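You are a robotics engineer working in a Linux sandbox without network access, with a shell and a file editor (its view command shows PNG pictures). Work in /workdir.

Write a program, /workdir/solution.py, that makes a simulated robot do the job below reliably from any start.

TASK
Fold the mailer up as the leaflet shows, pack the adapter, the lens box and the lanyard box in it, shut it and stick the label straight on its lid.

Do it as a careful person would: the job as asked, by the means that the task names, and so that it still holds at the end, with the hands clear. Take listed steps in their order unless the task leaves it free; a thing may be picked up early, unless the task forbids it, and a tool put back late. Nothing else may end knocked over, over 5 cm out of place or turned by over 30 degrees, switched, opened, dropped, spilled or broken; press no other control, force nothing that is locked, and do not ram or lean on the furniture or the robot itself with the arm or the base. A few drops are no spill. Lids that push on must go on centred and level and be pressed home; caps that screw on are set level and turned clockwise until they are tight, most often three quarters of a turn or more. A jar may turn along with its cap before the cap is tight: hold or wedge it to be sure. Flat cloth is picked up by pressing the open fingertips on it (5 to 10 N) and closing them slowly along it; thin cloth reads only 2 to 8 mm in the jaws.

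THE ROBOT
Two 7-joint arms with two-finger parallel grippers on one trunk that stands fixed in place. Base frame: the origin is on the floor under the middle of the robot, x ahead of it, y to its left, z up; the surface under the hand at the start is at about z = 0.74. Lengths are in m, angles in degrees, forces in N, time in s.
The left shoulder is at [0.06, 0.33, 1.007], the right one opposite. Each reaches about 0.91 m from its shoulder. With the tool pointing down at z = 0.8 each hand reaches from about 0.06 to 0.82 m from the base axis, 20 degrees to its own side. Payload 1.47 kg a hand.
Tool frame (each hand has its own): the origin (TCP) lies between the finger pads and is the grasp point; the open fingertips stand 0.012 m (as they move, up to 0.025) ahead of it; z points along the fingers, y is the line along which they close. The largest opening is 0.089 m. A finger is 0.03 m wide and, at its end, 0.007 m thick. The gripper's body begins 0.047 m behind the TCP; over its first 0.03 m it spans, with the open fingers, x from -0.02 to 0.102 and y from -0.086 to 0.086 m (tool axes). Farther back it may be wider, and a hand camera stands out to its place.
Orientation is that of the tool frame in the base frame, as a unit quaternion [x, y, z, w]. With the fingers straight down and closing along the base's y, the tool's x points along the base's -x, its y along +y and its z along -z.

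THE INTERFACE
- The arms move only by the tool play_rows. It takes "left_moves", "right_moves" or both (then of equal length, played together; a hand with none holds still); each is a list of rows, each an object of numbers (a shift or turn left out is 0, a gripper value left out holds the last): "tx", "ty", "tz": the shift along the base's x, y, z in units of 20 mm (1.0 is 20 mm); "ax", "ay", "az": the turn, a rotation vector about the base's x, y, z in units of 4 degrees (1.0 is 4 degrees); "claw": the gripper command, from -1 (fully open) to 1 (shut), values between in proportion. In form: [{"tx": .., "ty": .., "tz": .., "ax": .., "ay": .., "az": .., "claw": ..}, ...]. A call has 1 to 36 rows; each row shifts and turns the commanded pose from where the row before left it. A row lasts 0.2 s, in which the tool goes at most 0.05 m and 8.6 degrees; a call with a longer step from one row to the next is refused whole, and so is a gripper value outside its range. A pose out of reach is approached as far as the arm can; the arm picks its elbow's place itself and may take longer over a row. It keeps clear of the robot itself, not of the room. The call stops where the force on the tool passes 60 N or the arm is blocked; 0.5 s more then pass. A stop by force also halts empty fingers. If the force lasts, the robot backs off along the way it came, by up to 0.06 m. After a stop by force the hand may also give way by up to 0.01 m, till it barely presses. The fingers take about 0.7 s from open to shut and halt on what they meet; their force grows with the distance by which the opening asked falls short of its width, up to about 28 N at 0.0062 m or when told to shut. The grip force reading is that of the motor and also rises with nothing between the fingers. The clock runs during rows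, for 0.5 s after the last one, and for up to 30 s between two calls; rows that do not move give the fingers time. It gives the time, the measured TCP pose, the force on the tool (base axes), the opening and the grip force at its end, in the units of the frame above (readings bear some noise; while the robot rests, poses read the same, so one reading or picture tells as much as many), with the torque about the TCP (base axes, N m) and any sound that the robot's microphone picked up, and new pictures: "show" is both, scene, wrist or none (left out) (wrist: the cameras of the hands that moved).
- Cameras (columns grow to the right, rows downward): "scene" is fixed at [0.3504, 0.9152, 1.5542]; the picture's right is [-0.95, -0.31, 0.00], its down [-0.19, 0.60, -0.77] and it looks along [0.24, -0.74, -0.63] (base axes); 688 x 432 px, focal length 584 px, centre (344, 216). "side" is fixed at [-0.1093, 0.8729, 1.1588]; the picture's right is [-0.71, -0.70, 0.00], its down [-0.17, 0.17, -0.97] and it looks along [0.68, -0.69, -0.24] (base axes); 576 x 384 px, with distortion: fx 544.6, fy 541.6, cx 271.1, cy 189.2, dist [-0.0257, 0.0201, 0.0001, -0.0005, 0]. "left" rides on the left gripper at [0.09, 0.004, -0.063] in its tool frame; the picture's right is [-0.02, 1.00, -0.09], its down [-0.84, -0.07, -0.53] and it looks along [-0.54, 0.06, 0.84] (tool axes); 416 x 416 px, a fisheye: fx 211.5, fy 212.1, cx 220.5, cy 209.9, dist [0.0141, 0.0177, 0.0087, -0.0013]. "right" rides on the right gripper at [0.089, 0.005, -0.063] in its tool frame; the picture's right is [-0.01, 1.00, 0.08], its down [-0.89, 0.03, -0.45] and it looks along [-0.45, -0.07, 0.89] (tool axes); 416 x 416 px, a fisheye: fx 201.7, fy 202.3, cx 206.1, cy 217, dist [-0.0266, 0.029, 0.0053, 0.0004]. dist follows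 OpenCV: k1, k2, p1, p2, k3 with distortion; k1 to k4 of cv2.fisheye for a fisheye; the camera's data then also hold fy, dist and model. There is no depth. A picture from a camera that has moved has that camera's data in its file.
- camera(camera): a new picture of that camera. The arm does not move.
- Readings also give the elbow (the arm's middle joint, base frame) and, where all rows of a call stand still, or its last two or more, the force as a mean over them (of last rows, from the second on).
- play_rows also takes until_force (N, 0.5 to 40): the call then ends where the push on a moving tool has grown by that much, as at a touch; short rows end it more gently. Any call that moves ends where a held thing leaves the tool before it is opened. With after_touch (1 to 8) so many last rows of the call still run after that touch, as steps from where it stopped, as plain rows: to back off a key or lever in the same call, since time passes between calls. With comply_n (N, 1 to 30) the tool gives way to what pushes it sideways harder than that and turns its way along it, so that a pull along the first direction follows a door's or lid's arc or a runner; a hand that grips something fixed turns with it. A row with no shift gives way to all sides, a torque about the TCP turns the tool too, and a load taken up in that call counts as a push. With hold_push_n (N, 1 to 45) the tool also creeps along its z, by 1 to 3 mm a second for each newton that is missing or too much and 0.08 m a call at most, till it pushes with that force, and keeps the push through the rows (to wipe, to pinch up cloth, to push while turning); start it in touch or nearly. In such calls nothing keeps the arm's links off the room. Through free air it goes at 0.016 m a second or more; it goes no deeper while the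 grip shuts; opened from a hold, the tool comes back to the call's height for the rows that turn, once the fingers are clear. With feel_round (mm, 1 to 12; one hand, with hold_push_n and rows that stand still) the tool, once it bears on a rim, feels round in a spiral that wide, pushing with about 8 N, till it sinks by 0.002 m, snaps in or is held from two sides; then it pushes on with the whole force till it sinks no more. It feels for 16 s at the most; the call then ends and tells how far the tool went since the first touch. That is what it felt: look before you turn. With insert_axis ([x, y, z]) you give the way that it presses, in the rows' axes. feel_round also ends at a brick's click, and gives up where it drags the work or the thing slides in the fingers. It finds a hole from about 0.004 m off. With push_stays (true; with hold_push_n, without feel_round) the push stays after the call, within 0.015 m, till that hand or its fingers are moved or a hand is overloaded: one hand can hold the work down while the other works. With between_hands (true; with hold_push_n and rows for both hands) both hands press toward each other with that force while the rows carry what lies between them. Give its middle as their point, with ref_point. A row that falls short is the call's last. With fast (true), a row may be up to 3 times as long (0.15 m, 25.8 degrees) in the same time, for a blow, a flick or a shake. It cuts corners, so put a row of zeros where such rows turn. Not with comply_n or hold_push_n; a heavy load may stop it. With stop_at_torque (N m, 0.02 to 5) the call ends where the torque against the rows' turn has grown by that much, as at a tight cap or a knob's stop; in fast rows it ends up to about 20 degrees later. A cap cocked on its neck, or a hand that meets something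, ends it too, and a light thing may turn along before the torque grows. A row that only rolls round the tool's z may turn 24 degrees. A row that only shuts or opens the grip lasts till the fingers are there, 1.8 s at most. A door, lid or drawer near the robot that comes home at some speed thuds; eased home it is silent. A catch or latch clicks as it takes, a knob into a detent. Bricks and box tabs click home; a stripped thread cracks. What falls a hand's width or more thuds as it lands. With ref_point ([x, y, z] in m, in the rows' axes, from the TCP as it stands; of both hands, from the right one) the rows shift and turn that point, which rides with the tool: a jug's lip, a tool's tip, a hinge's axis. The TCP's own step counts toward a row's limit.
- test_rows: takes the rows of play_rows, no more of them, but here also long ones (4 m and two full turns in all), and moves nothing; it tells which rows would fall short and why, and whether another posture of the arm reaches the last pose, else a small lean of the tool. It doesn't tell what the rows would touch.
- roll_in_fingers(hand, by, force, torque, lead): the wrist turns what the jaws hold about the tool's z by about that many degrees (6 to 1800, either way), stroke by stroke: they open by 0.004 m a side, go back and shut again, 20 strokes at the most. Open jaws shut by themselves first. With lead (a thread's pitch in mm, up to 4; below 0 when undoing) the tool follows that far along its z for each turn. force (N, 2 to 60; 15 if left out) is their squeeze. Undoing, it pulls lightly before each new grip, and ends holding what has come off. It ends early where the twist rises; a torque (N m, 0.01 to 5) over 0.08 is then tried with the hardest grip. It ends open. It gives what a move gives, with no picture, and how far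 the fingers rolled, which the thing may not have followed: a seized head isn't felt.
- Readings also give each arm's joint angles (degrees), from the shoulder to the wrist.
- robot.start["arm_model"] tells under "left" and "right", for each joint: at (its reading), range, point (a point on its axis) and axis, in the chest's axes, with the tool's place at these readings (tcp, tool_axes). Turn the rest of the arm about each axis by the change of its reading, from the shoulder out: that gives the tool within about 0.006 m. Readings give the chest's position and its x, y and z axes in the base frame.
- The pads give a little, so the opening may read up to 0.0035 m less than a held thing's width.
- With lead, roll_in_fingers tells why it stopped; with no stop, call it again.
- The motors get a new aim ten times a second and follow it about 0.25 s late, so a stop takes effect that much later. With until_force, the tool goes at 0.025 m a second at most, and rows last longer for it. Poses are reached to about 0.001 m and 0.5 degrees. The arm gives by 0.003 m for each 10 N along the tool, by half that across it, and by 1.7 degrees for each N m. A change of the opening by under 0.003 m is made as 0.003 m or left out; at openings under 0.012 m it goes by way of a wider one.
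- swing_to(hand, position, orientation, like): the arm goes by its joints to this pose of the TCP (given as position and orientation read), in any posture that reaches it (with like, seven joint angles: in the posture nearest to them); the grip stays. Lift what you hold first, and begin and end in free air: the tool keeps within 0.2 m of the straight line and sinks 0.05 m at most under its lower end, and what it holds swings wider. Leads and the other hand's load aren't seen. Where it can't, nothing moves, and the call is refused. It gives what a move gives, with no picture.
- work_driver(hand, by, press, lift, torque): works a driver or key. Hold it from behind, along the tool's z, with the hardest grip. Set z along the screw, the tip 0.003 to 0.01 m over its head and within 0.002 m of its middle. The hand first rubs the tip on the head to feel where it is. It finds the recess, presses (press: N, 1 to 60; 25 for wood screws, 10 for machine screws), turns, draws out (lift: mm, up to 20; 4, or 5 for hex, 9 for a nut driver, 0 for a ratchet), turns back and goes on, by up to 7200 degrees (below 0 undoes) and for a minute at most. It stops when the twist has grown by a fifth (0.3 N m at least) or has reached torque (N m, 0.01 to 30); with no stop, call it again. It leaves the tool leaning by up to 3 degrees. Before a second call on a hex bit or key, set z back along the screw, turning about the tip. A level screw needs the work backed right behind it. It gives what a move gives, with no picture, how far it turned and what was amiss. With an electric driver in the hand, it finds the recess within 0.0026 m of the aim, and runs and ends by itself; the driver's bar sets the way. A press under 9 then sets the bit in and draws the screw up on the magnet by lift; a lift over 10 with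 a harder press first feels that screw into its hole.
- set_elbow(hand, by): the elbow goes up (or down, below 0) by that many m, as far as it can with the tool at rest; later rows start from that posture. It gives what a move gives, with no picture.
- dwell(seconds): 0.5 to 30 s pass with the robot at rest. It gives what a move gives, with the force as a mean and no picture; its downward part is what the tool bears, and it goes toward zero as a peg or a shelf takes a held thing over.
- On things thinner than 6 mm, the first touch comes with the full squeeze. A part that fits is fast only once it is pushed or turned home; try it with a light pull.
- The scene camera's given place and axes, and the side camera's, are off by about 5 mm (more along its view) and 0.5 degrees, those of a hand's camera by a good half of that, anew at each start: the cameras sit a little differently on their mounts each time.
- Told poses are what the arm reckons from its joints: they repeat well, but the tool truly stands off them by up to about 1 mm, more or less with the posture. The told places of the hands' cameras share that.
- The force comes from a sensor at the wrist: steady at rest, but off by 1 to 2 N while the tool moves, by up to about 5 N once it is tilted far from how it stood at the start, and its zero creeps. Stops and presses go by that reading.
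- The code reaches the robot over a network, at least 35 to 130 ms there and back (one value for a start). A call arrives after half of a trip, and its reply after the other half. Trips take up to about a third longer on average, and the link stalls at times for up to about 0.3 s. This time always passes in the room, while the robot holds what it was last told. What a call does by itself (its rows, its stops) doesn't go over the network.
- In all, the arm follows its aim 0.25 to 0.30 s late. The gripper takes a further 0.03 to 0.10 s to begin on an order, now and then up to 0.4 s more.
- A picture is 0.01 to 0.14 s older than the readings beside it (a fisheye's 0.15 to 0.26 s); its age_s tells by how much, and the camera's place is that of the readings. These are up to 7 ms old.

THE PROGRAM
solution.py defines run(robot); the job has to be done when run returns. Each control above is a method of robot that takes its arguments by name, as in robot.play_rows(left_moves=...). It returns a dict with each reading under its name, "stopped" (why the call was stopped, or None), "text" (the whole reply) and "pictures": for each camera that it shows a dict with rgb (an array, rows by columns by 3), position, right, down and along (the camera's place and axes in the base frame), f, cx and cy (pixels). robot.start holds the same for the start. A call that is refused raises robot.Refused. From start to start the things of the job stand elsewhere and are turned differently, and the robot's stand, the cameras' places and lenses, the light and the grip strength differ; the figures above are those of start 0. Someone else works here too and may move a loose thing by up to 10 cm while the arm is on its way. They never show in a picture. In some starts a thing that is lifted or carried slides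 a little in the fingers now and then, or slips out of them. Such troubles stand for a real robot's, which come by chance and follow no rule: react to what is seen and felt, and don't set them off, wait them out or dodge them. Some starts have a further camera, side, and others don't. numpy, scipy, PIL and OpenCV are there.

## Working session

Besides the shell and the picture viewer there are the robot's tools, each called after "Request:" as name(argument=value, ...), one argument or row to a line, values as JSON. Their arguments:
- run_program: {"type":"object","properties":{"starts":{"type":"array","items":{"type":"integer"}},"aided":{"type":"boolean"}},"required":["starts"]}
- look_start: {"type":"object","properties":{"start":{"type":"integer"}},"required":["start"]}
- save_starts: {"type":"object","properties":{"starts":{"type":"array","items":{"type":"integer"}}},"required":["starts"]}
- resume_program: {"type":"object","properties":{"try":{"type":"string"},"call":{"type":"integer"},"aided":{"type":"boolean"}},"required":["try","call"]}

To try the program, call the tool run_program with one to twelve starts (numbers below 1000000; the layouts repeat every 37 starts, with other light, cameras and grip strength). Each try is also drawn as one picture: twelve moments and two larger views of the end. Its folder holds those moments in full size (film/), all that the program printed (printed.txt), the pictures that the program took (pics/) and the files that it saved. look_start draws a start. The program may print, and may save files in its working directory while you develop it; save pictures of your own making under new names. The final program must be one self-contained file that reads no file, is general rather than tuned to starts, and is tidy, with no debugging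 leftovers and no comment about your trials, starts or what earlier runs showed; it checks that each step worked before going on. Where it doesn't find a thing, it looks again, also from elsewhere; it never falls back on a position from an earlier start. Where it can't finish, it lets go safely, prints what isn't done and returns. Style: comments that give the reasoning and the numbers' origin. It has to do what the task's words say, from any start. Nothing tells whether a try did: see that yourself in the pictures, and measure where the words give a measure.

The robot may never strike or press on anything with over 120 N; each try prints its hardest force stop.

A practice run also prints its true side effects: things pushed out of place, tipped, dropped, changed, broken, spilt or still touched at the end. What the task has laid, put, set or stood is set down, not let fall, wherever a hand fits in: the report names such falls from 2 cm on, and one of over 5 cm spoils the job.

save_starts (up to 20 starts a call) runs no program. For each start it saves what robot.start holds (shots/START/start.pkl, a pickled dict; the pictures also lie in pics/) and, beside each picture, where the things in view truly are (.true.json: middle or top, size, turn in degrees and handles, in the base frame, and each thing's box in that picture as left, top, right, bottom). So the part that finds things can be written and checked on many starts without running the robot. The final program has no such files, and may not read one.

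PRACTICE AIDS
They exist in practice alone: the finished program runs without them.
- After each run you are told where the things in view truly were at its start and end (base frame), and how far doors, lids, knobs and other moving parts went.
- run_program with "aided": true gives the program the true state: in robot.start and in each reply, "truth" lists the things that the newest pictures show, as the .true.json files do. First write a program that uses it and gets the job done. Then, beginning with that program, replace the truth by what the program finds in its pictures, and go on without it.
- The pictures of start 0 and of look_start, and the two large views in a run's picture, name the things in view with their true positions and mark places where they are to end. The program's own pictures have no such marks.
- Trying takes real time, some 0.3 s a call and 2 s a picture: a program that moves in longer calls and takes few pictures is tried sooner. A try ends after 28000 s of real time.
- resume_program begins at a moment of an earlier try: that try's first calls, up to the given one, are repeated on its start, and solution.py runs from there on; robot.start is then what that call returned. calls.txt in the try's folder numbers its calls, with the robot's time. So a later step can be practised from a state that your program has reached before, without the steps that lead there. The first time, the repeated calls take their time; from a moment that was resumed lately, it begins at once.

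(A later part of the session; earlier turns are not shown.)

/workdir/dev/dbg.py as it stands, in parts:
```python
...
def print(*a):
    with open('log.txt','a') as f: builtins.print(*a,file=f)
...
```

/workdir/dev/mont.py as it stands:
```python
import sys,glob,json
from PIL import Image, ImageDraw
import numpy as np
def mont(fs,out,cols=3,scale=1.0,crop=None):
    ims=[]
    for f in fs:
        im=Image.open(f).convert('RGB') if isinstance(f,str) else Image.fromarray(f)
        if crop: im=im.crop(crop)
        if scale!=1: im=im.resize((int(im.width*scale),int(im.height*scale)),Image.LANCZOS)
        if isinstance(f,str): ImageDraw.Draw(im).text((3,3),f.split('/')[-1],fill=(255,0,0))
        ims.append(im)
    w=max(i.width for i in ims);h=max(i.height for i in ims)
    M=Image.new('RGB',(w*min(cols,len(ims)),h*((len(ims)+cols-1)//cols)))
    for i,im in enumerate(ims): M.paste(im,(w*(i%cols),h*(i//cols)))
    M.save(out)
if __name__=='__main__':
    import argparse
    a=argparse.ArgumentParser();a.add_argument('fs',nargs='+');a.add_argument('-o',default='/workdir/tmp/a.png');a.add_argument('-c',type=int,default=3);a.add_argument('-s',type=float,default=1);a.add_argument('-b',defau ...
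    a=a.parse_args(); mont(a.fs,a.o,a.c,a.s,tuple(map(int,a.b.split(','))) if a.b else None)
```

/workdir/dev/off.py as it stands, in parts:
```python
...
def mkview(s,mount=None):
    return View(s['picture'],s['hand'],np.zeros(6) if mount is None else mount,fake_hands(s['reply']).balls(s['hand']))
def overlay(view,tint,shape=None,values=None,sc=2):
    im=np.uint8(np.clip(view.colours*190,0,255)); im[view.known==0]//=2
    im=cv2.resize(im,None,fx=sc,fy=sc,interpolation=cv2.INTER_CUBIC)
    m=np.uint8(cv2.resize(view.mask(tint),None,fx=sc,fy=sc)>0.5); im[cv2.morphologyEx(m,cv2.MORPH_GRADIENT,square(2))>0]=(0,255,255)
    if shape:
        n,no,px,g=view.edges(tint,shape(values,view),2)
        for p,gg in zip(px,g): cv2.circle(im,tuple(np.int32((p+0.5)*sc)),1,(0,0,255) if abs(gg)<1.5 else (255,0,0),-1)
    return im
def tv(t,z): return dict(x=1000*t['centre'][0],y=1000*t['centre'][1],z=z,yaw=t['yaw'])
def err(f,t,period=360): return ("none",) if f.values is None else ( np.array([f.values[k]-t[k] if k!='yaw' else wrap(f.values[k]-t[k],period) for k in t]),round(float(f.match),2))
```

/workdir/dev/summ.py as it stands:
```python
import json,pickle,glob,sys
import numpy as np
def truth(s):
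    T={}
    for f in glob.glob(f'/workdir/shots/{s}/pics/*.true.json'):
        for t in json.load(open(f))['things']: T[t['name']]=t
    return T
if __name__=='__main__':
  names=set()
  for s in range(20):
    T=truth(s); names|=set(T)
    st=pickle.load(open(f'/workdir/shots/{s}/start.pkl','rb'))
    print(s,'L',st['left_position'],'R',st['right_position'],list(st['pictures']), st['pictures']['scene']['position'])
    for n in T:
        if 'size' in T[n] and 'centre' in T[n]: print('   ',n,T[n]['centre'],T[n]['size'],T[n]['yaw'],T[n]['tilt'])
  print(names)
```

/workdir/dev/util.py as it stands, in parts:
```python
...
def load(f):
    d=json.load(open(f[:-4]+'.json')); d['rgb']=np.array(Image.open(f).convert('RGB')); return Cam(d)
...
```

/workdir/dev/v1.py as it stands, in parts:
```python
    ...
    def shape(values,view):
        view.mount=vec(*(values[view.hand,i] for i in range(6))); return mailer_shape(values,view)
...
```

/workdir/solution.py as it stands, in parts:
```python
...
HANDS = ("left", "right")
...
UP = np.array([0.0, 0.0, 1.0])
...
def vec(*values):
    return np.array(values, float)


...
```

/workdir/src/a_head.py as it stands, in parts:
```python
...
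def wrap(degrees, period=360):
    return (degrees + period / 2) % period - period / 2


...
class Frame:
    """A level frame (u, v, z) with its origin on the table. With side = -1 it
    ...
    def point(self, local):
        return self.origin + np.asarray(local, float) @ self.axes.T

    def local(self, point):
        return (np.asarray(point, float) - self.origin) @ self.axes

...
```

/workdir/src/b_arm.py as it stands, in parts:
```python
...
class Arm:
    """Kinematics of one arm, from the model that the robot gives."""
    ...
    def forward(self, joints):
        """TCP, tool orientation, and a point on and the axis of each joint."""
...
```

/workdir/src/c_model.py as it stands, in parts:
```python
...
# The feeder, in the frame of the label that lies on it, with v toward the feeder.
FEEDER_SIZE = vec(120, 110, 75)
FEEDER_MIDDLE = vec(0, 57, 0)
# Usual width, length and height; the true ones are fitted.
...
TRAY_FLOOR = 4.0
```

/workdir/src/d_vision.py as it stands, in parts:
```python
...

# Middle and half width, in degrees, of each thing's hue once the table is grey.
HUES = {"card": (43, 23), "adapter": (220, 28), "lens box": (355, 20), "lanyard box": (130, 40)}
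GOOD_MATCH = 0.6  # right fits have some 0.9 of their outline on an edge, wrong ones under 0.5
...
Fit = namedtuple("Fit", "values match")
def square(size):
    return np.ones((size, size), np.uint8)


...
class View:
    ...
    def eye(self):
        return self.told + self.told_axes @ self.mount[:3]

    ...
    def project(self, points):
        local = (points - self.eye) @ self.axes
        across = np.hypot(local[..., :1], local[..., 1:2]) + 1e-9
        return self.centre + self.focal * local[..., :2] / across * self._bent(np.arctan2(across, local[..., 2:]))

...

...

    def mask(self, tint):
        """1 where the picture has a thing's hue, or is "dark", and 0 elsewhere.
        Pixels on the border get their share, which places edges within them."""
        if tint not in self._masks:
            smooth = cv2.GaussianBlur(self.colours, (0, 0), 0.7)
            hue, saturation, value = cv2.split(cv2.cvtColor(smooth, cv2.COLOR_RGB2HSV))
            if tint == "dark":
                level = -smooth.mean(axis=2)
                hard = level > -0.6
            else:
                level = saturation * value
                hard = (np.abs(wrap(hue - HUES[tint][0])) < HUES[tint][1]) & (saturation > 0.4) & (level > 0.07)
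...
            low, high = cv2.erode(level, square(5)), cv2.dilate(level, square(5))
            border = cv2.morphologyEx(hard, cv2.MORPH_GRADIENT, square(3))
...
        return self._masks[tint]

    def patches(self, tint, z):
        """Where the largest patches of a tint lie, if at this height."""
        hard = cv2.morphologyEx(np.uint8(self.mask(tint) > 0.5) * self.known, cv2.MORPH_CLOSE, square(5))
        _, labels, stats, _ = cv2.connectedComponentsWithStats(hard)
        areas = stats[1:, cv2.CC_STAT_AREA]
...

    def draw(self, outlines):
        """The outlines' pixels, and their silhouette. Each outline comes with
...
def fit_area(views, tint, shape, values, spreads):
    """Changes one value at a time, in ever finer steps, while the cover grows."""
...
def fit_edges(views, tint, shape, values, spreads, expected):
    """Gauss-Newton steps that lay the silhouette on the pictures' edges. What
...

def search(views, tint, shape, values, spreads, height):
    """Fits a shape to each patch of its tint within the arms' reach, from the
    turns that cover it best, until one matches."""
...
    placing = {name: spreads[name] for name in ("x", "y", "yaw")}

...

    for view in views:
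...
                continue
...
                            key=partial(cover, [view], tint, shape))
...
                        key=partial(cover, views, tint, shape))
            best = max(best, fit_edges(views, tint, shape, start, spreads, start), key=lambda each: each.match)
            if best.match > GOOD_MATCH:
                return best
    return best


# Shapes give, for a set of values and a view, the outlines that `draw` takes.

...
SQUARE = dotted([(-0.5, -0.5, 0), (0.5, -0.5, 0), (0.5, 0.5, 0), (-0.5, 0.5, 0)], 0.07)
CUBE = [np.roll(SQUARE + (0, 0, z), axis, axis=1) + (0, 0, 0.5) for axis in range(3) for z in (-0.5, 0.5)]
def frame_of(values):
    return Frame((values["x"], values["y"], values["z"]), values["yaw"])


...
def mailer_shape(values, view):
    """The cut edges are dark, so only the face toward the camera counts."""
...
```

```bash
cd /workdir && python - <<'E'
p='/workdir/src/d_vision.py'; s=open(p).read()
s=s.replace('''            hard = cv2.morphologyEx(np.uint8(hard), cv2.MORPH_OPEN, square(2), anchor=(0, 0))
''','''            hard = cv2.medianBlur(np.uint8(hard), 3)
''')
s=s.replace('''            self._masks[tint] = np.float32(np.where(border, (level - low) / (high - low + 1e-6), hard))
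''','''            mask = np.float32(np.where(border, (level - low) / (high - low + 1e-6), hard))
            if tint in ITEMS:  # they are convex, so their white print is filled in
                for patch in cv2.findContours(cv2.morphologyEx(hard, cv2.MORPH_CLOSE, square(7)),
                                              cv2.RETR_EXTERNAL, cv2.CHAIN_APPROX_SIMPLE)[0]:
                    cv2.fillConvexPoly(hard, cv2.convexHull(patch), 1)
                mask = np.maximum(mask, cv2.erode(hard, square(3)))
            self._masks[tint] = mask
''')
s=s.replace('''        return [self.on_level(middles[1 + index], z) for index in np.argsort(-areas)[:8] if areas[index] > 40]
''','''        return [self.on_level(np.argwhere(labels == 1 + index)[:, ::-1], z).mean(axis=0)
                for index in np.argsort(-areas)[:8] if areas[index] > 30]
''').replace("_, _, stats, middles = cv2.conn","_, labels, stats, _ = cv2.conn")
s=s.replace('''    def on_level(self, pixel, z):
        ray = self.rays(pixel)
        return self.eye + ray * (z - self.eye[2]) / min(ray[2], -0.05)
''','''    def on_level(self, pixels, z):
        rays = self.rays(pixels)
        return self.eye + rays * (z - self.eye[2]) / np.minimum(rays[..., 2:], -0.05)
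''')
a=s.index('def search('); b=s.index('# Shapes give')
s=s[:a]+'''def search(views, tint, shape, values, spreads, height):
    """Fits a shape to each patch of its tint within the arms' reach, from the
    turns that cover it best, until one matches."""
    best, z = Fit(None, 0.0), values["z"] + height
    placing = {name: spreads[name] for name in ("x", "y", "yaw")}

    def laid_on(view, place, yaw):
        trial = {**values, "x": place[0], "y": place[1], "yaw": yaw}
        drawn = np.argwhere(view.draw(shape(trial, view))[1] & view.known)[::7, ::-1]
        x, y, _ = 2 * place - view.on_level(drawn, z).mean(axis=0) if len(drawn) else place
        return {**trial, "x": x, "y": y}

    for view in views:
        for place in view.patches(tint, z):
            if place[0] < 300 or np.hypot(*place[:2]) > 1100:
                continue
            starts = sorted((laid_on(view, place, yaw) for yaw in range(-180, 180, 15)),
                            key=partial(cover, [view], tint, shape))
            start = max((fit_area(views, tint, shape, each, placing) for each in starts[-5:]),
                        key=partial(cover, views, tint, shape))
            best = max(best, fit_edges(views, tint, shape, start, spreads, start), key=lambda each: each.match)
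            if best.match > GOOD_MATCH:
                return best
    return best


'''+s[b:]
open(p,'w').write(s)
p='/workdir/src/c_model.py'; s=open(p).read()
s=s.replace('''SIZES = {"adapter": (40, 52, 27), "lens box": (40, 58, 22.5), "lanyard box": (35.5, 61.5, 18), "tray": (126, 290, 10)}''','''ITEMS = {"lens box": (40, 58, 22.5), "lanyard box": (35.5, 61.5, 18), "adapter": (40, 52, 27)}''')
open(p,'w').write(s)
E
cd dev && sed -i 's/SIZES\[n\]/ITEMS[n]/; s/sp\[h,i\]=2 if i<3 else .3/sp[h,i]=(2,2,5,.3,.3,.3)[i]/' v1.py && sed -i 's/^def err(f,t,period=360): return/def err(f,t,period=360): return ("none",) if f.values is None else (/; s/round(float(f.match),2)$/round(float(f.match),2))/' off.py && sed -i '/single/d; s/st==31/st==int(sys.argv[1])/' v1.py && python v1.py 14
```

```text
8 blank [ 1.9 -1.1 -4.8  0. ] 0.91 view 0.05s search 0.3s
  cal [-0.3 -0.3 -0.5 -0. ] 0.99 [ 0.9  1.6 -0.1 -0.2  0.2  0.3] [-0.7  0.4 -3.5 -0.1 -0.   0.2] 0.4s [0.748, 0.751] 0.75 [0.824, 0.824]
  feeder [-2.8 -1.   0.   0.1] 0.81 0.2s [-0.  -0.7  0.  -0.1] 0.67
   adapter [ 0.9 -0.5  0.  -0.4  0.8 -4.6  0.7] 0.98 [ 0.2  0.1  0.  -0.1 -0.4 -1.1 -1.6] 0.73 0.2s
   lens box [ 1.5  0.6  0.   0.8 -3.5 -2.8  1.5] 0.82 [ 0.   1.2  0.  -0.3  0.9 -1.5 -1.6] 0.82 0.2s
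   lanyard box [ 3.5  0.3  0.  -0.4 -1.8 -2.1 -1. ] 0.61 [-0.6  0.9  0.  -0.9  0.6 -0.6  0.6] 0.81 0.2s
14 blank [ 1.7  0.7 -2.   0.7] 0.9 view 0.06s search 0.3s
  cal [-0.3  0.2 -0.5  0.5] 0.97 [ 0.7 -2.8  1.9 -0.3 -0.1  0.2] [-1.2  1.8 -3.7 -0.2  0.2  0.1] 0.4s [0.741, 0.744] 0.742 [0.816, 0.816]
  feeder [-2.3  1.4  0.   1.3] 0.74 0.4s [-1.2 -0.1  0.  -0.6] 0.54
   adapter [-0.8  1.7  0.   4.5 -4.1  0.3 -1.6] 0.9 [-1.   0.5  0.   0.5  0.  -1.2  1.7] 0.82 0.1s
   lens box [-0.2  0.9  0.  -0.9 -5.7 -1.   0.7] 0.97 [-0.9  0.6  0.   0.1  0.6 -0.5  0.9] 0.87 0.1s
   lanyard box [-11.2   8.5   0.  -31.6  -3.1  -8.8  -1.9] 0.47 [-1.2  0.1  0.  -0.1  0.1 -0.9  2.8] 0.9 0.2s
31 blank [ 1.5  0.7 -0.4  0.3] 0.78 view 0.05s search 0.3s
  cal [-0.  -0.1 -2.1 -0.1] 0.98 [ 0.  -2.5  0.1 -0.2  0.2  0.1] [-0.6  0.8  4.8 -0.4  0.1 -0. ] 0.4s [0.745, 0.748] 0.746 [0.82, 0.821]
  feeder [-0.3 -1.   0.  -0.2] 0.85 0.1s [ 1.5 -0.2  0.   0. ] 0.76
   adapter [-0.1 -0.1  0.   0.4 -0.9 -5.4 -0.6] 0.97 [-0.7 -0.4  0.   0.9 -1.1 -2.3 -1.5] 0.88 0.2s
   lens box [-0.2  1.7  0.  -0.3 -3.2 -3.1  0.2] 0.97 [-0.4 -0.1  0.   0.3  0.3 -0.4  0.5] 0.95 0.1s
   lanyard box [ -4.1 -12.3   0.   31.2 -10.8  -8.5  -3.1] 0.6 [-1.5  0.3  0.  -0.5 -0.6 -1.2 -1.4] 0.71 0.2s
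35 blank [ 1.1 -0.4  0.5 -0. ] 0.93 view 0.05s search 0.3s
  cal [-0.5 -0.6  0.8  0.1] 0.99 [-2.3  0.4 -1.5 -0.3  0.2 -0.5] [-0.5  3.1 -1.1 -0.1  0.2  0.1] 0.4s [0.738, 0.741] 0.739 [0.813, 0.814]
  feeder [-0.7 -1.7  0.   0.2] 0.88 0.1s [ 0.1 -1.5  0.   0.9] 0.87
   adapter [-1.2 -0.1  0.   1.1 -5.6 -5.1  0.4] 0.99 [-0.6 -0.5  0.   0.3 -1.2 -1.7 -3.4] 0.87 0.1s
   lens box [-0.8  0.7  0.   1.1 -3.9 -4.6 -2. ] 0.71 [-0.3 -0.2  0.   0.3 -0.5  0.1 -1.2] 0.97 0.2s
   lanyard box [ 3.4  1.   0.  -1.7  1.3 -4.3 -0. ] 0.3 [-0.2 -0.8  0.  -0.8 -0.8 -0.5  1. ] 0.64 0.2s
44 blank [ 2.8  5.7  8.6 -0.6] 0.64 view 0.05s search 0.3s
  cal [ 0.1  0.1  1.  -0.3] 0.99 [ 1.3  1.2 -1.1  0.1  0.2 -0.1] [ 2.1  1.4 11.2 -0.   0.2 -0.3] 0.4s [0.734, 0.737] 0.736 [0.81, 0.81]
  feeder [-0.1  0.2  0.   0.2] 0.83 0.1s [ 0.1  0.   0.  -0.3] 0.66
   adapter [-1.1  2.8  0.   0.9 -3.7 -4.4 -0.8] 0.98 [-0.6  0.5  0.  -0.1 -1.1 -1.9 -0.2] 0.86 0.1s
   lens box [-0.4  1.7  0.   0.7 -3.8 -1.6 -1.5] 0.86 [-0.7  0.4  0.  -0.   0.4 -1.  -0.2] 0.94 0.2s
   lanyard box none [-0.4 -0.2  0.   0.3  0.5 -1.8  0. ] 0.75 0.1s
```

View /workdir/tmp/a.png

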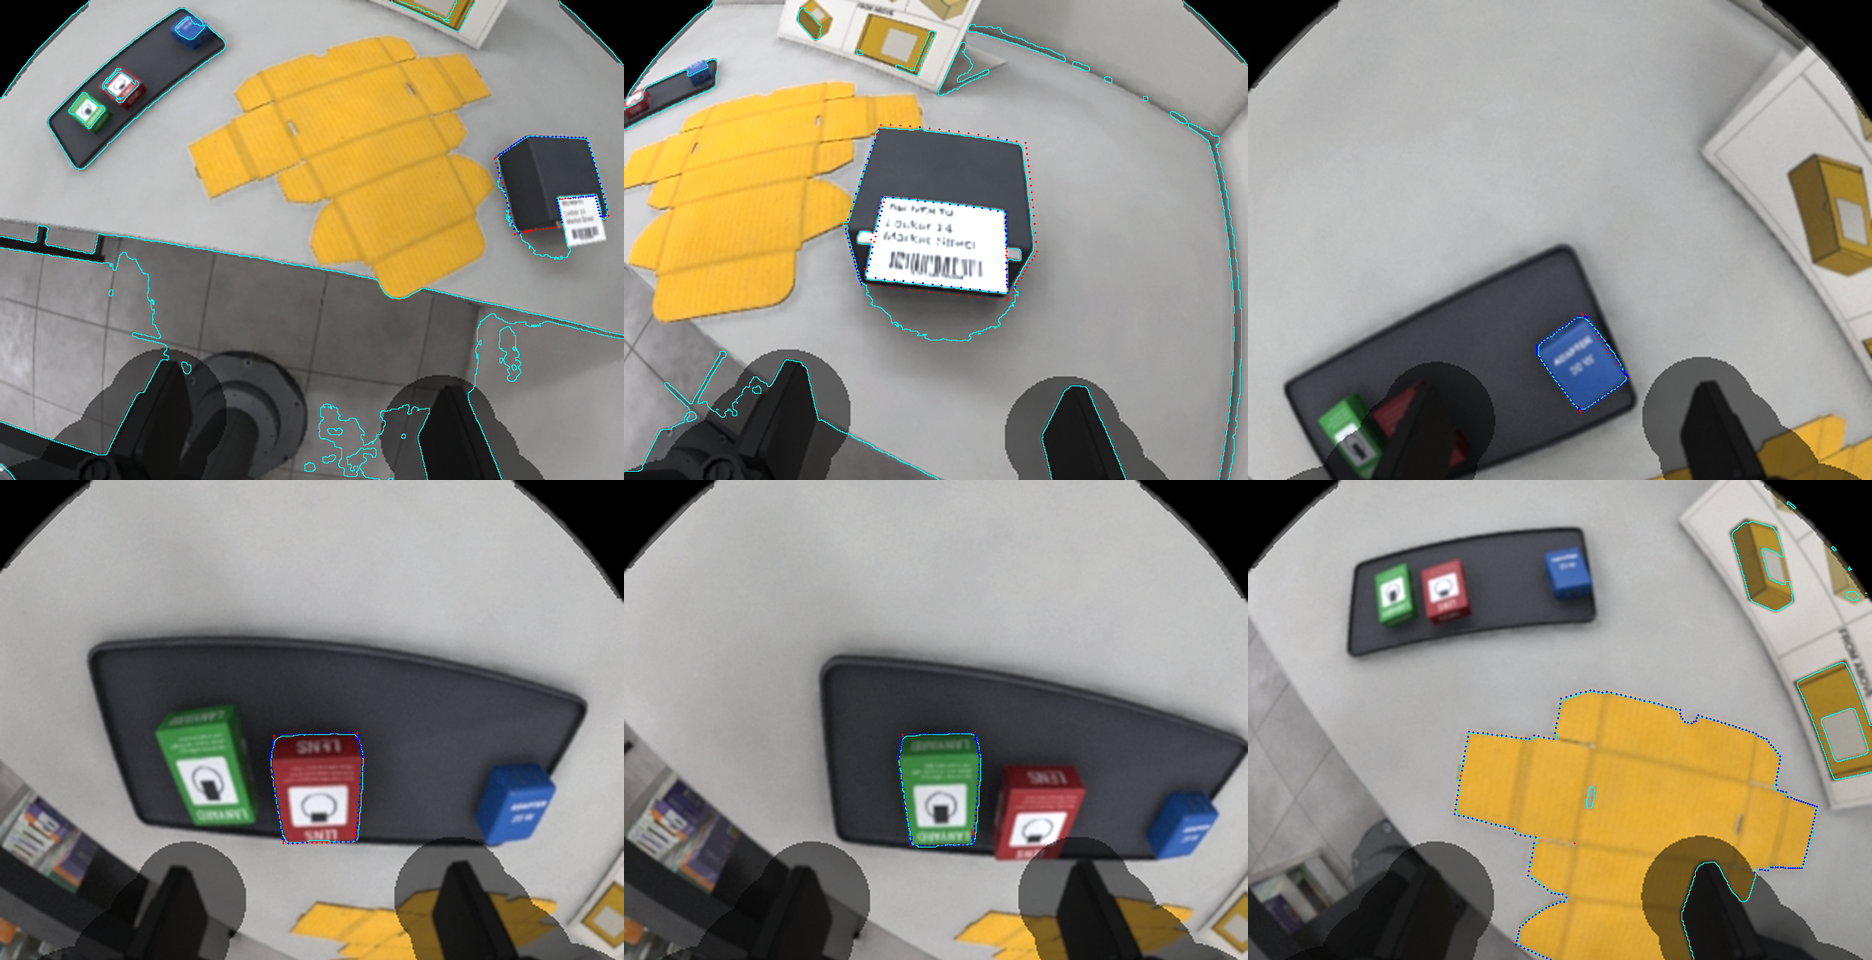

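```bash
cd /workdir && python - <<'E'
p='/workdir/src/d_vision.py'; s=open(p).read()
a=s.index("            if tint in ITEMS:"); b=s.index("            self._masks[tint] = mask")
s=s[:a]+'''            if tint in ITEMS:  # they are convex, so their white print is filled in
                count, groups = cv2.connectedComponents(cv2.dilate(hard, square(17)))
                for group in range(1, count):
                    cv2.fillConvexPoly(hard, cv2.convexHull(cv2.findNonZero(hard * (groups == group))), 1)
                mask = np.maximum(mask, cv2.erode(hard, square(3)))
'''+s[b:]
s=s.replace("hard = level > -0.6","hard = level > -0.55")
open(p,'w').write(s)
E
cat > dev/v2.py <<'E'
from off import *
def calibrated(st):
    d=pickle.load(open(f'/workdir/runs/063_start{st}/shots.pkl','rb')); S=d['shots']; T=d['T']; z0=np.mean([1000*T['mailer']['foot_top_z'][0],1000*T['label']['foot_top_z'][1]-75.6,1000*T['mailer']['centre'][2]-1.4])
    V=[mkview(s) for s in S]
    f=search(V[:2],'card',mailer_shape,dict(z=740),dict(x=20,y=20,yaw=8,z=8),2)
    cal=V[:2]+[v for v,s in zip(V,S) if s['tag']=='cal']
    def shape(values,view):
        view.mount=vec(*(values[view.hand,i] for i in range(6))); return mailer_shape(values,view)
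    sp=dict(x=20,y=20,yaw=8); val=dict(f.values,z=z0)
    for h in HANDS:
        for i in range(6): sp[h,i]=(2,2,5,.3,.3,.3)[i]; val[h,i]=0
    g=fit_edges(cal,'card',shape,val,sp,val); M={h:vec(*(g.values[h,i] for i in range(6))) for h in HANDS}
    for v in V: v.mount=M[v.hand]
    return V,T,z0,g
if __name__=='__main__':
  ims=[]
  for st in (8,14,31,35,44):
    V,T,z,g=calibrated(st)
    def shp(v,view):
        F=frame_of(v)
        return [(F.point(face*(v['w'],v['l'],v['h'])+(v['mu'],v['m'],0)),1) for face in CUBE]+[(F.point(SQUARE*(v['lw'],v['ll'],0)+75.5*UP),0)]
    val=dict(tv(T['label'],z),w=120,l=110,h=75,m=57,mu=0,lw=80,ll=60)
    f=fit_edges([V[i] for i in (0,1,12,13,14,15)],'dark',shp,val,dict(x=1,y=1,yaw=1,w=5,l=5,h=5,m=5,mu=3,lw=2,ll=2),val)
    print(st,*err(f,val))
    for k,n in enumerate(('adapter','lens box','lanyard box')):
        tt=tv(T[n],z+4)
        val={'z':z+4,**dict(zip(('width','length','height'),ITEMS[n]))}; sp=dict(x=8,y=8,yaw=10,width=2,length=3,height=.5)
        print('  ',n,*err(search([V[1]],n,block_shape,val,sp,15),tt,180),*err(search(V[5+2*k:6+2*k],n,block_shape,val,sp,15),tt,180),*err(search(V[6+2*k:7+2*k],n,block_shape,val,sp,15),tt,180))
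    im=overlay(V[14],'dark',shp,f.values,3); c=np.int32(3*V[14].project(frame_of(f.values).point((0,30,70)))); ims.append(im[max(c[1]-200,0):c[1]+220,c[0]-230:c[0]+230])
  mont(ims,'/workdir/tmp/a.png',3)
E
cd dev && python v2.py
```

```text
8 [ 0.2 -0.   0.  -0.2 -2.  -3.1 -0.2 -1.2  0.1  1.   1.6] 0.72
   adapter [ 0.7 -0.4  0.  -0.4] 0.98 [ 0.3 -0.1  0.  -0.3] 0.77 [ 0.8 -0.4  0.  -0.1] 0.91
   lens box [0.8 0.8 0.  0.7] 0.97 [ 0.5  0.   0.  -0.1] 0.9 [ 1.  -3.1  0.  -0.5] 0.93
   lanyard box [3.8 0.  0.  0.3] 0.61 [-0.4  0.6  0.  -0.4] 0.81 [-0.3  0.7  0.  -1.4] 0.93
14 [-1.3  0.4  0.   0.4 -1.6 -1.5 -2.4  1.4  0.1  0.9  1.6] 0.84
   adapter [-1.8  2.2  0.   4.7] 0.91 [-1.1  0.6  0.   0.2] 0.76 [-1.   0.5  0.   0.9] 0.87
   lens box [-0.4  1.   0.  -1. ] 0.97 [-1.   1.   0.   0.3] 0.88 [0.1 1.2 0.  0.6] 0.91
   lanyard box [-11.8   8.7   0.  -32. ] 0.46 [-1.9  0.8  0.   0.6] 0.87 [-1.8 -1.6  0.   0.3] 0.98
31 [-0.2 -1.1  0.  -0.3 -1.6 -1.5 -1.7  0.2  0.   0.8  0.9] 0.82
   adapter [-0.5 -0.2  0.   0.4] 0.97 [-0.6 -0.   0.   0.5] 0.84 [-0.7  0.6  0.   0.9] 0.93
   lens box [-0.4  1.1  0.  -0.4] 0.97 [-0.3 -0.1  0.   0.1] 0.95 [0.2 1.5 0.  0.4] 0.98
   lanyard box [-0.1 -1.7  0.  -1.5] 0.67 [-1.5  0.5  0.   0.2] 0.83 [ 3.3 -1.9  0.  -0.7] 0.69
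35 [-0.2 -1.   0.   0.2 -2.4 -1.2 -1.1  0.5  0.1  0.5  2.2] 0.83
   adapter [-1.  0.  0.  1.] 0.98 [ 0.1 -0.8  0.   0.6] 0.85 [ 0.2 -2.7  0.   0.1] 0.94
   lens box [-2.7 -1.1  0.   1.3] 0.89 [-0.  -0.3  0.   0.6] 0.94 [-0.4 -0.7  0.   0.2] 0.99
   lanyard box [ 2.8  0.6  0.  -1.8] 0.31 [-0.2 -0.9  0.  -0.5] 0.85 [-0.8  3.5  0.  -3.5] 0.52
44 [ 0.7  0.1  0.   0.  -1.2 -3.3 -1.2  0.3  0.1  0.4  0.9] 0.82
   adapter [-0.9  2.9  0.   0.7] 0.98 [-0.2  0.3  0.   0.3] 0.86 [-1.7  1.4  0.  -0.4] 0.92
   lens box [-1.1  0.5  0.   1.1] 0.97 [-0.5  0.3  0.   0.2] 0.96 [-0.6  0.2  0.  -0.2] 0.97
   lanyard box none [-15.2   2.3   0.    3.1] 0.36 [-0.6 -0.1  0.   0.1] 0.96
```

View /workdir/tmp/a.png

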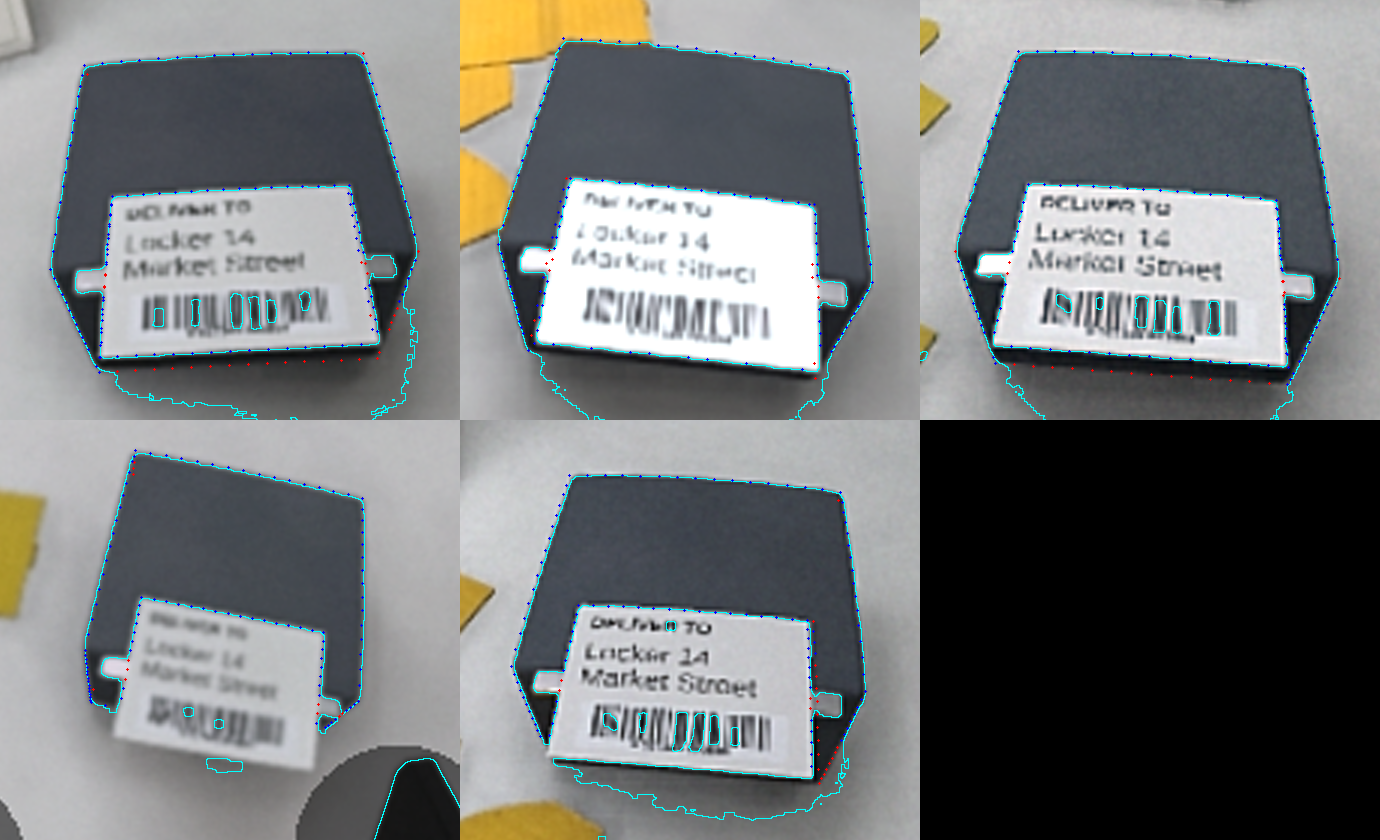

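```bash
cd /workdir && python - <<'E'
p='/workdir/src/d_vision.py'; s=open(p).read()
s=s.replace('''# Middle and half width, in degrees, of each thing's hue once the table is grey.
HUES = {"card": (43, 23), "adapter": (220, 28), "lens box": (355, 20), "lanyard box": (130, 40)}''','''# Each thing's colour once the table is grey: middle and half width of the hue
# in degrees, and least saturation. The tray is bluish itself; print pales the boxes.
HUES = {"card": (43, 23, 0.4), "adapter": (220, 28, 0.4), "lens box": (355, 20, 0.28), "lanyard box": (130, 45, 0.2)}''')
s=s.replace('''                level = -smooth.mean(axis=2)
                hard = level > -0.55
''','''                level = -smooth.mean(axis=2) ** 2  # the lens blurs light, not grey values
                hard = level > -0.3
''')
s=s.replace('''                level = saturation * value
                hard = (np.abs(wrap(hue - HUES[tint][0])) < HUES[tint][1]) & (saturation > 0.4) & (level > 0.07)
''','''                level, (middle, width, least) = saturation * value, HUES[tint]
                hard = (np.abs(wrap(hue - middle)) < width) & (saturation > least) & (level > 0.06)
''')
open(p,'w').write(s)
E
cd dev && sed -i 's/^    im=overlay.*/    ims+=[overlay(V[i],"lanyard box",sc=2)[max(c[1]-90,0):c[1]+90,max(c[0]-90,0):c[0]+90] for i in (1,9,10) for c in [np.int32(2*V[i].project(1000*np.array(T["lanyard box"]["centre"])))]]/; s/a.png.,3)/a.png'"'"',6)/' v2.py && python v2.py
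```

```text
8 [ 0.3 -0.   0.  -0.3 -1.5 -2.2 -0.  -1.3  0.2  0.4  0.9] 0.73
   adapter [ 0.7 -0.4  0.  -0.4] 0.98 [ 0.3 -0.1  0.  -0.3] 0.77 [ 0.8 -0.4  0.  -0.1] 0.91
   lens box [1.7 0.2 0.  1. ] 0.96 [0.4 0.1 0.  0.1] 0.9 [ 0.5 -0.1  0.  -0.8] 0.92
   lanyard box [ 2.4  0.5  0.  -0.3] 0.99 [-0.3  0.6  0.  -0.7] 0.88 [-0.6  1.2  0.  -1.6] 0.89
14 [-1.3  0.4  0.   0.4 -0.7 -1.3 -2.4  1.6  0.2  0.4  1. ] 0.83
   adapter [-1.8  2.2  0.   4.7] 0.91 [-1.1  0.6  0.   0.2] 0.76 [-1.   0.5  0.   0.9] 0.87
   lens box [ 0.4  0.6  0.  -0.8] 0.95 [-1.   1.1  0.   0.2] 0.83 [-0.   1.   0.   0.5] 0.91
   lanyard box [ 0.   0.2  0.  -0.4] 0.93 [-1.9  0.8  0.  -0. ] 0.88 [-2.  -1.6  0.   0.1] 0.87
31 [-0.2 -1.1  0.  -0.4 -1.1 -1.1 -1.6  0.2 -0.1  0.3  0.3] 0.82
   adapter [-0.5 -0.2  0.   0.4] 0.97 [-0.6 -0.   0.   0.5] 0.84 [-0.7  0.6  0.   0.9] 0.93
   lens box [-0.8  0.8  0.  -0.4] 0.99 [-0.4 -0.1  0.   0.1] 0.92 [0.  1.3 0.  0.3] 0.92
   lanyard box [-0.1 -0.2  0.  -1.9] 0.92 [-0.8  0.1  0.   0.1] 0.86 [-1.  -0.4  0.   0.3] 0.9
35 [-0.1 -1.   0.   0.2 -1.4 -0.7 -1.1  0.5  0.1 -0.2  1.4] 0.84
   adapter [-1.  0.  0.  1.] 0.98 [ 0.1 -0.8  0.   0.6] 0.85 [ 0.2 -2.7  0.   0.1] 0.94
   lens box [-0.3  1.1  0.   0.2] 1.0 [-0.2 -0.4  0.   0.5] 0.85 [-0.6 -0.3  0.   0.4] 0.96
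   lanyard box [0.8 0.6 0.  0.2] 0.96 [-0.1 -0.8  0.  -0.3] 0.88 [-0.4  0.3  0.  -1.7] 0.91
44 [ 0.9  0.   0.  -0.  -0.5 -2.5 -1.   0.1  0.  -0.2  0.1] 0.83
   adapter [-0.9  2.9  0.   0.7] 0.98 [-0.2  0.3  0.   0.3] 0.86 [-1.7  1.4  0.  -0.4] 0.92
   lens box [-0.1  2.2  0.   1.6] 0.98 [-0.6  0.2  0.   0.4] 0.96 [-1.   0.6  0.  -0.1] 0.98
   lanyard box [0.9 0.5 0.  3.1] 0.92 [ 0.5 -0.3  0.   0.4] 0.89 [-0.9 -0.   0.   0.1] 0.95
```

View /workdir/tmp/a.png

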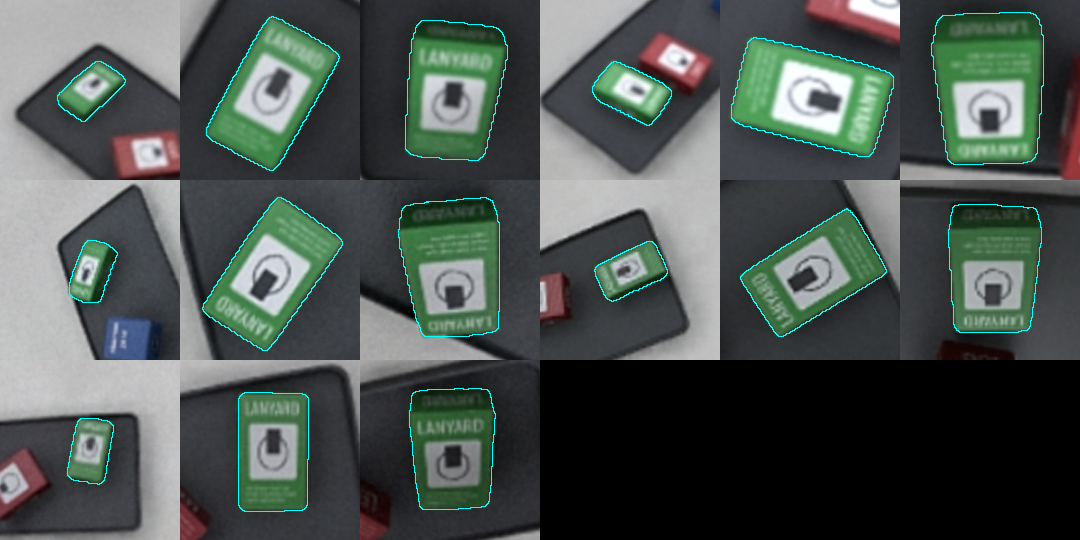

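```bash
cd /workdir && sed -i 's/^FEEDER_SIZE = vec(120, 110, 75)/FEEDER_SIZE = vec(119, 109, 74)/' src/c_model.py && cd dev && python - <<'E'
from off import *
st=pickle.load(open('/workdir/shots/0/start.pkl','rb')); A=Arm(st,'left')
t,R,P,X=A.forward(A.zero); print(((P-t)@R))
for j4 in (23,35,50,90,140,150,160,170,180):
    j=A.zero.copy(); j[3]=j4; t,R,P,X=A.forward(j); print(j4,np.linalg.norm(P[4:]-A.shoulder,axis=1),end='; ')
print()
L=[];Rr=[]
for s in range(37):
    st=pickle.load(open(f'/workdir/shots/{s}/start.pkl','rb')); L.append(st['left_position']); Rr.append(st['right_position'])
L=1000*np.array(L);Rr=1000*np.array(Rr); print(L.min(0),L.max(0),Rr.min(0),Rr.max(0)); print(np.sort(L[:,1])[:6],np.sort(Rr[:,1])[-6:])
# gaps beside the items
out=[]
for s in range(37):
    T=truth(s); g=[]
    for n in ITEMS:
        if n not in T: continue
        F=Frame(1000*np.array(T[n]['centre']),T[n]['yaw']); w=500*T[n]['size'][0]; m=99
        for o in ITEMS:
            if o!=n and o in T:
                Q=F.local(Frame(1000*np.array(T[o]['centre']),T[o]['yaw']).point(SQUARE*1000*np.array(T[o]['size']))); Q=Q[np.abs(Q[:,1])<17]
                if len(Q): m=min(m,np.abs(Q[:,0]).min()-w)
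        g.append(int(m))
    if min(g)<25: out.append((s,g))
print(out)
for s in (0,37,74): print([(truth(s)[n]['centre'],truth(s)[n]['yaw'],truth(s)[n]['size']) for n in ('adapter',)])
E
```

```text
[[ 249.8 -312.4   21.5]
 [ 249.8 -312.4   21.5]
 [ 311.4 -360.9 -260.9]
 [ 279.  -322.  -274.6]
 [  50.3  -56.9 -246.8]
 [  50.3  -56.9 -246.8]
 [  -0.     0.1 -149.8]]
23 [648.9 648.9 737.8]; 35 [645.3 645.3 726.2]; 50 [630.9 630.9 701.1]; 90 [541.6 541.6 580.3]; 140 [341.6 341.6 346.2]; 150 [293.  293.  294.3]; 160 [242.5 242.5 243.9]; 170 [190.8 190.8 197.9]; 180 [139.1 139.1 162.4]; 
[309.1  68.2 978.2] [ 509.5  643.1 1091.4] [ 374.9 -374.3  976.3] [ 566.2   22.4 1092.2]
[ 68.2 149.  154.8 179.6 194.5 195.1] [-21.2 -19.8 -13.6  -4.8   1.1  22.4]
[(2, [20, 99, 29]), (4, [19, 99, 99]), (8, [38, 52, 19]), (12, [23, 99, 24]), (14, [15, 15, 84]), (22, [99, 25, 15]), (24, [99, 49, 20]), (28, [14, 99, 28]), (34, [99, 99, 19])]
[([0.747, 0.438, 0.756], 23.0, [0.041, 0.054, 0.025])]
[([0.747, 0.438, 0.756], 23.0, [0.041, 0.054, 0.025])]
[([0.747, 0.438, 0.756], 23.0, [0.041, 0.054, 0.025])]
```

```bash
cd /workdir && cat dev/e2.py dev/e3.py | cut -c1-220; for r in 004 005 006 007; do echo == $r; cut -c1-170 runs/${r}_*/log.txt | head -16; done
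```

```text
def run(robot):
    t0=time.time()
    b=Bot2(robot); M=mf_truth(robot.start)
    def tip(h,side=0): w=b.last[h+'_gripper_width']; return M.inv(b.pos(h)+b.R(h)@[0,side*w/2,tiplen(w)])
    def rep(s): print(b.n,s,b.last['clock'],'L',M.Rm.T@b.F('left'),'R',tip('right',1),M.Rm.T@b.F('right'),tr(b))
    RL=M.Rm@rot([0,1,0],-10)@frame([0,0,-1],x=[-1,0,0])
    def RR(t): return M.Rm@rot([1,0,0],t)@frame([0,0,-1],x=[1,0,0])
    b.cmd['left']=(b.pos('left')-give(b,'left',b.R('left'),b.F('left')),b.R('left'))
    b.go(left=[(b.pos('left')+[0,0,0.02],None,None,4),at(M.P(-70,35,15),RL,0.001,n=5),at(M.P(-70,35,6),RL,0.001,n=2),atf(b,'left',M.P(-70,35,6),RL,0.001,M.Rm@[0,4,35],n=6),STILL]); rep('hold')
    U=28
    def wp(a,back=0):
        A=np.radians(a); r=np.array([0,-np.cos(A),np.sin(A)]); t=np.array([0,np.sin(A),np.cos(A)])
        R=RR(np.clip(90-a,0,40))
        if a<90: P=M.P(*(np.array([U,-46.5,1.5])+58*r-(1.5+back)*t))+R[:,2]*0.013
        else: P=M.P(*(np.array([U,-46.5,1.5])+45*r-(1.5+back)*t))
        return at(P,R,WMAX,1)
    b.go(right=[at(M.P(U,-115,70),RR(20),WMAX,1),at(M.P(U,-110,14),RR(40),WMAX,1),wp(27)],step=0.02); rep('under')
    cur=27
    for a in (45,60,75,90,60,45,90,120,90,60,90,120,140,120,90,75,90,120,160,120,90,75):
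        b.go(right=[wp(x) for x in np.linspace(cur,a,int(abs(a-cur)/8)+2)[1:]]+[STILL]); cur=a; rep(a)
    b.last=robot.dwell(seconds=8); rep('8s')
    print(time.time()-t0)
def run(robot):
    b=Bot2(robot); M=mf_truth(robot.start); D=[]
    def rec(h,w): D.append((h,w,b.cmd[h],{k:v for k,v in b.last.items() if k not in('pictures','truth')}))
    for h,P,R,like in (('right',[0.5,-0.27,0.74],M.Rm@frame([0,0,-1],x=[-1,0,0]),[0,20,0,90,0,70,-90]),('left',[0.76,0.2,0.74],M.Rm@frame([0,0,-1],x=[-1,0,0]),[-20,20,0,90,0,70,100])):
        P=np.array(P); b.swing(h,P+[0,0,0.15],R,like); w=0.04
        b.go(**{h:[at(P+[0,0,0.01],R,w,n=4),STILL]}); rec(h,w)
        for d in ([-1,0,-4],[-3,0,-8],[-4,0,-12],[-6,0,-12],[-2,0,-12],[-4,0,-12],[-4,3,-12],[-4,-3,-12],[-4,0,-12],[-2,0,-6],[0,0,5]):
            b.go(**{h:[at(P+np.array(d)/1000,R,w,n=2),STILL]},step=0.004); rec(h,w); print(d,(b.pos(h)-b.cmd[h][0])*1000,b.F(h))
        b.go(**{h:[at(P+[0,0,0.2],R,w,n=4)]})
    pickle.dump((robot.start['arm_model'],robot.start['chest position'],D),open('cal.pkl','wb'))
== 004
== 005
== 006
1 over 18.2 L [-2.7 -9.  30.7] R [  30.  -111.     7.6] [-0.1 -0.2  0.1] M[0.585, -0.047, 0.741] y-89.0 t0 
2 table 20.0 L [-2.6 -9.  30.7] R [  29.2 -108.4    0.5] [ 0.7 -1.7  3.1] M[0.585, -0.047, 0.741] y-89.0 t0 
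3 edge 21.8 L [-2.3 -7.4 30.2] R [  29.3 -102.9    0.4] [ 1.1 -6.9  5.5] M[0.586, -0.047, 0.741] y-89.0 t0 
4 up 23.1 L [-2.  -6.8 30. ] R [  29.7 -101.4    1.2] [ 0.2 -4.3 -0.5] M[0.587, -0.047, 0.741] y-89.0 t0 F=1
5 up 24.5 L [-0.8 -5.8 29.7] R [  30.1 -100.2    5. ] [ 0. -5. -1.] M[0.588, -0.046, 0.743] y-88.0 t1 F=3 LBE=1 LFE=1 LOW=1
6 up 25.9 L [-0.8 -5.6 29.7] R [ 30.1 -99.1   8.5] [ 1.  -4.8 -1. ] M[0.589, -0.046, 0.745] y-88.0 t2 F=4 LBE=2 LFE=2 LOW=2
7 up 27.3 L [-0.6 -5.4 29.4] R [ 29.8 -98.8  12. ] [ 0.3 -6.5 -1.3] M[0.589, -0.046, 0.747] y-88.0 t4 F=5 LBE=3 LFE=3 LOW=4
18.15553092956543
== 007
[-9.5, 21.7, 30.1, 108.7, 11.4, 46.3, 101.7]
  stopped: stopped in row 8 (left hand): touch
5 hold 13.4 L [-5.9 -7.7 28.1] R [  59.9 -113.5  134.4] [-0.2 -0.5  0.1] M[0.585, -0.047, 0.741] y-89.0 t0 
6 table 16.0 L [-5.3 -7.8 29.7] R [  29.7 -109.6    0.4] [ 1.  -0.5  2.1] M[0.586, -0.047, 0.741] y-89.0 t0 
7 edge 17.8 L [-4.9 -6.9 29. ] R [  29.8 -102.3    0.2] [ 1.8 -6.7  5.2] M[0.587, -0.047, 0.741] y-89.0 t0 
8 up 19.2 L [-4.6 -6.3 28.5] R [ 30.7 -99.8   5.4] [ 0.  -3.7 -1.5] M[0.588, -0.047, 0.741] y-88.0 t0 F=5
9 up 20.6 L [-4.5 -6.5 28.5] R [ 30.4 -91.6  17.1] [-0.3 -0.5  0. ] M[0.589, -0.047, 0.741] y-88.0 t0 F=0
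10 up 22.0 L [-4.3 -6.5 28.6] R [ 30.4 -82.6  26.3] [-0.1 -0.4  0. ] M[0.589, -0.047, 0.741] y-88.0 t0 F=0
11 up 23.4 L [-4.3 -6.5 28.4] R [ 30.6 -73.7  34.5] [-0.3 -0.3 -0.2] M[0.589, -0.048, 0.741] y-88.0 t0 F=0
14 60 25.6 L [-4.4 -7.  30.5] R [ 30.3 -74.1  42.7] [-0.  -0.4  0.1] M[0.589, -0.048, 0.741] y-88.0 t0 F=0
15 rel 27.2 L [-4.6 -6.8 30.4] R [  30.2 -106.3   42.6] [ 0.1 -0.1  0.1] M[0.589, -0.048, 0.741] y-88.0 t0 F=0
16 75 29.8 L [-4.3 -6.9 30.3] R [ 30.3 -62.7  45.2] [-0.  -0.3 -0.1] M[0.589, -0.048, 0.741] y-88.0 t0 F=0
17 rel 31.4 L [-4.2 -6.6 30.3] R [  30.6 -105.8   44.9] [-0.1 -0.2  0.1] M[0.589, -0.048, 0.741] y-88.0 t0 F=0
18 90 34.4 L [-4.3 -6.9 30.3] R [ 30.5 -48.2  44.7] [-0.2 -0.3 -0.1] M[0.589, -0.048, 0.741] y-88.0 t0 F=0
19 rel 36.0 L [-4.1 -6.5 30.3] R [ 30.6 -93.   44.5] [-0.  -0.3  0. ] M[0.589, -0.048, 0.741] y-88.0 t0 F=0
21 100 42.0 L [ -5.5 -13.7  39.1] R [ 31.3 -39.1  44. ] [-0.1 -0.3  0.2] M[0.597, -0.049, 0.741] y-89.0 t0 F=0cut: 'runs/004_*/log.txt': No such file or directory
cut: 'runs/005_*/log.txt': No such file or directory
```

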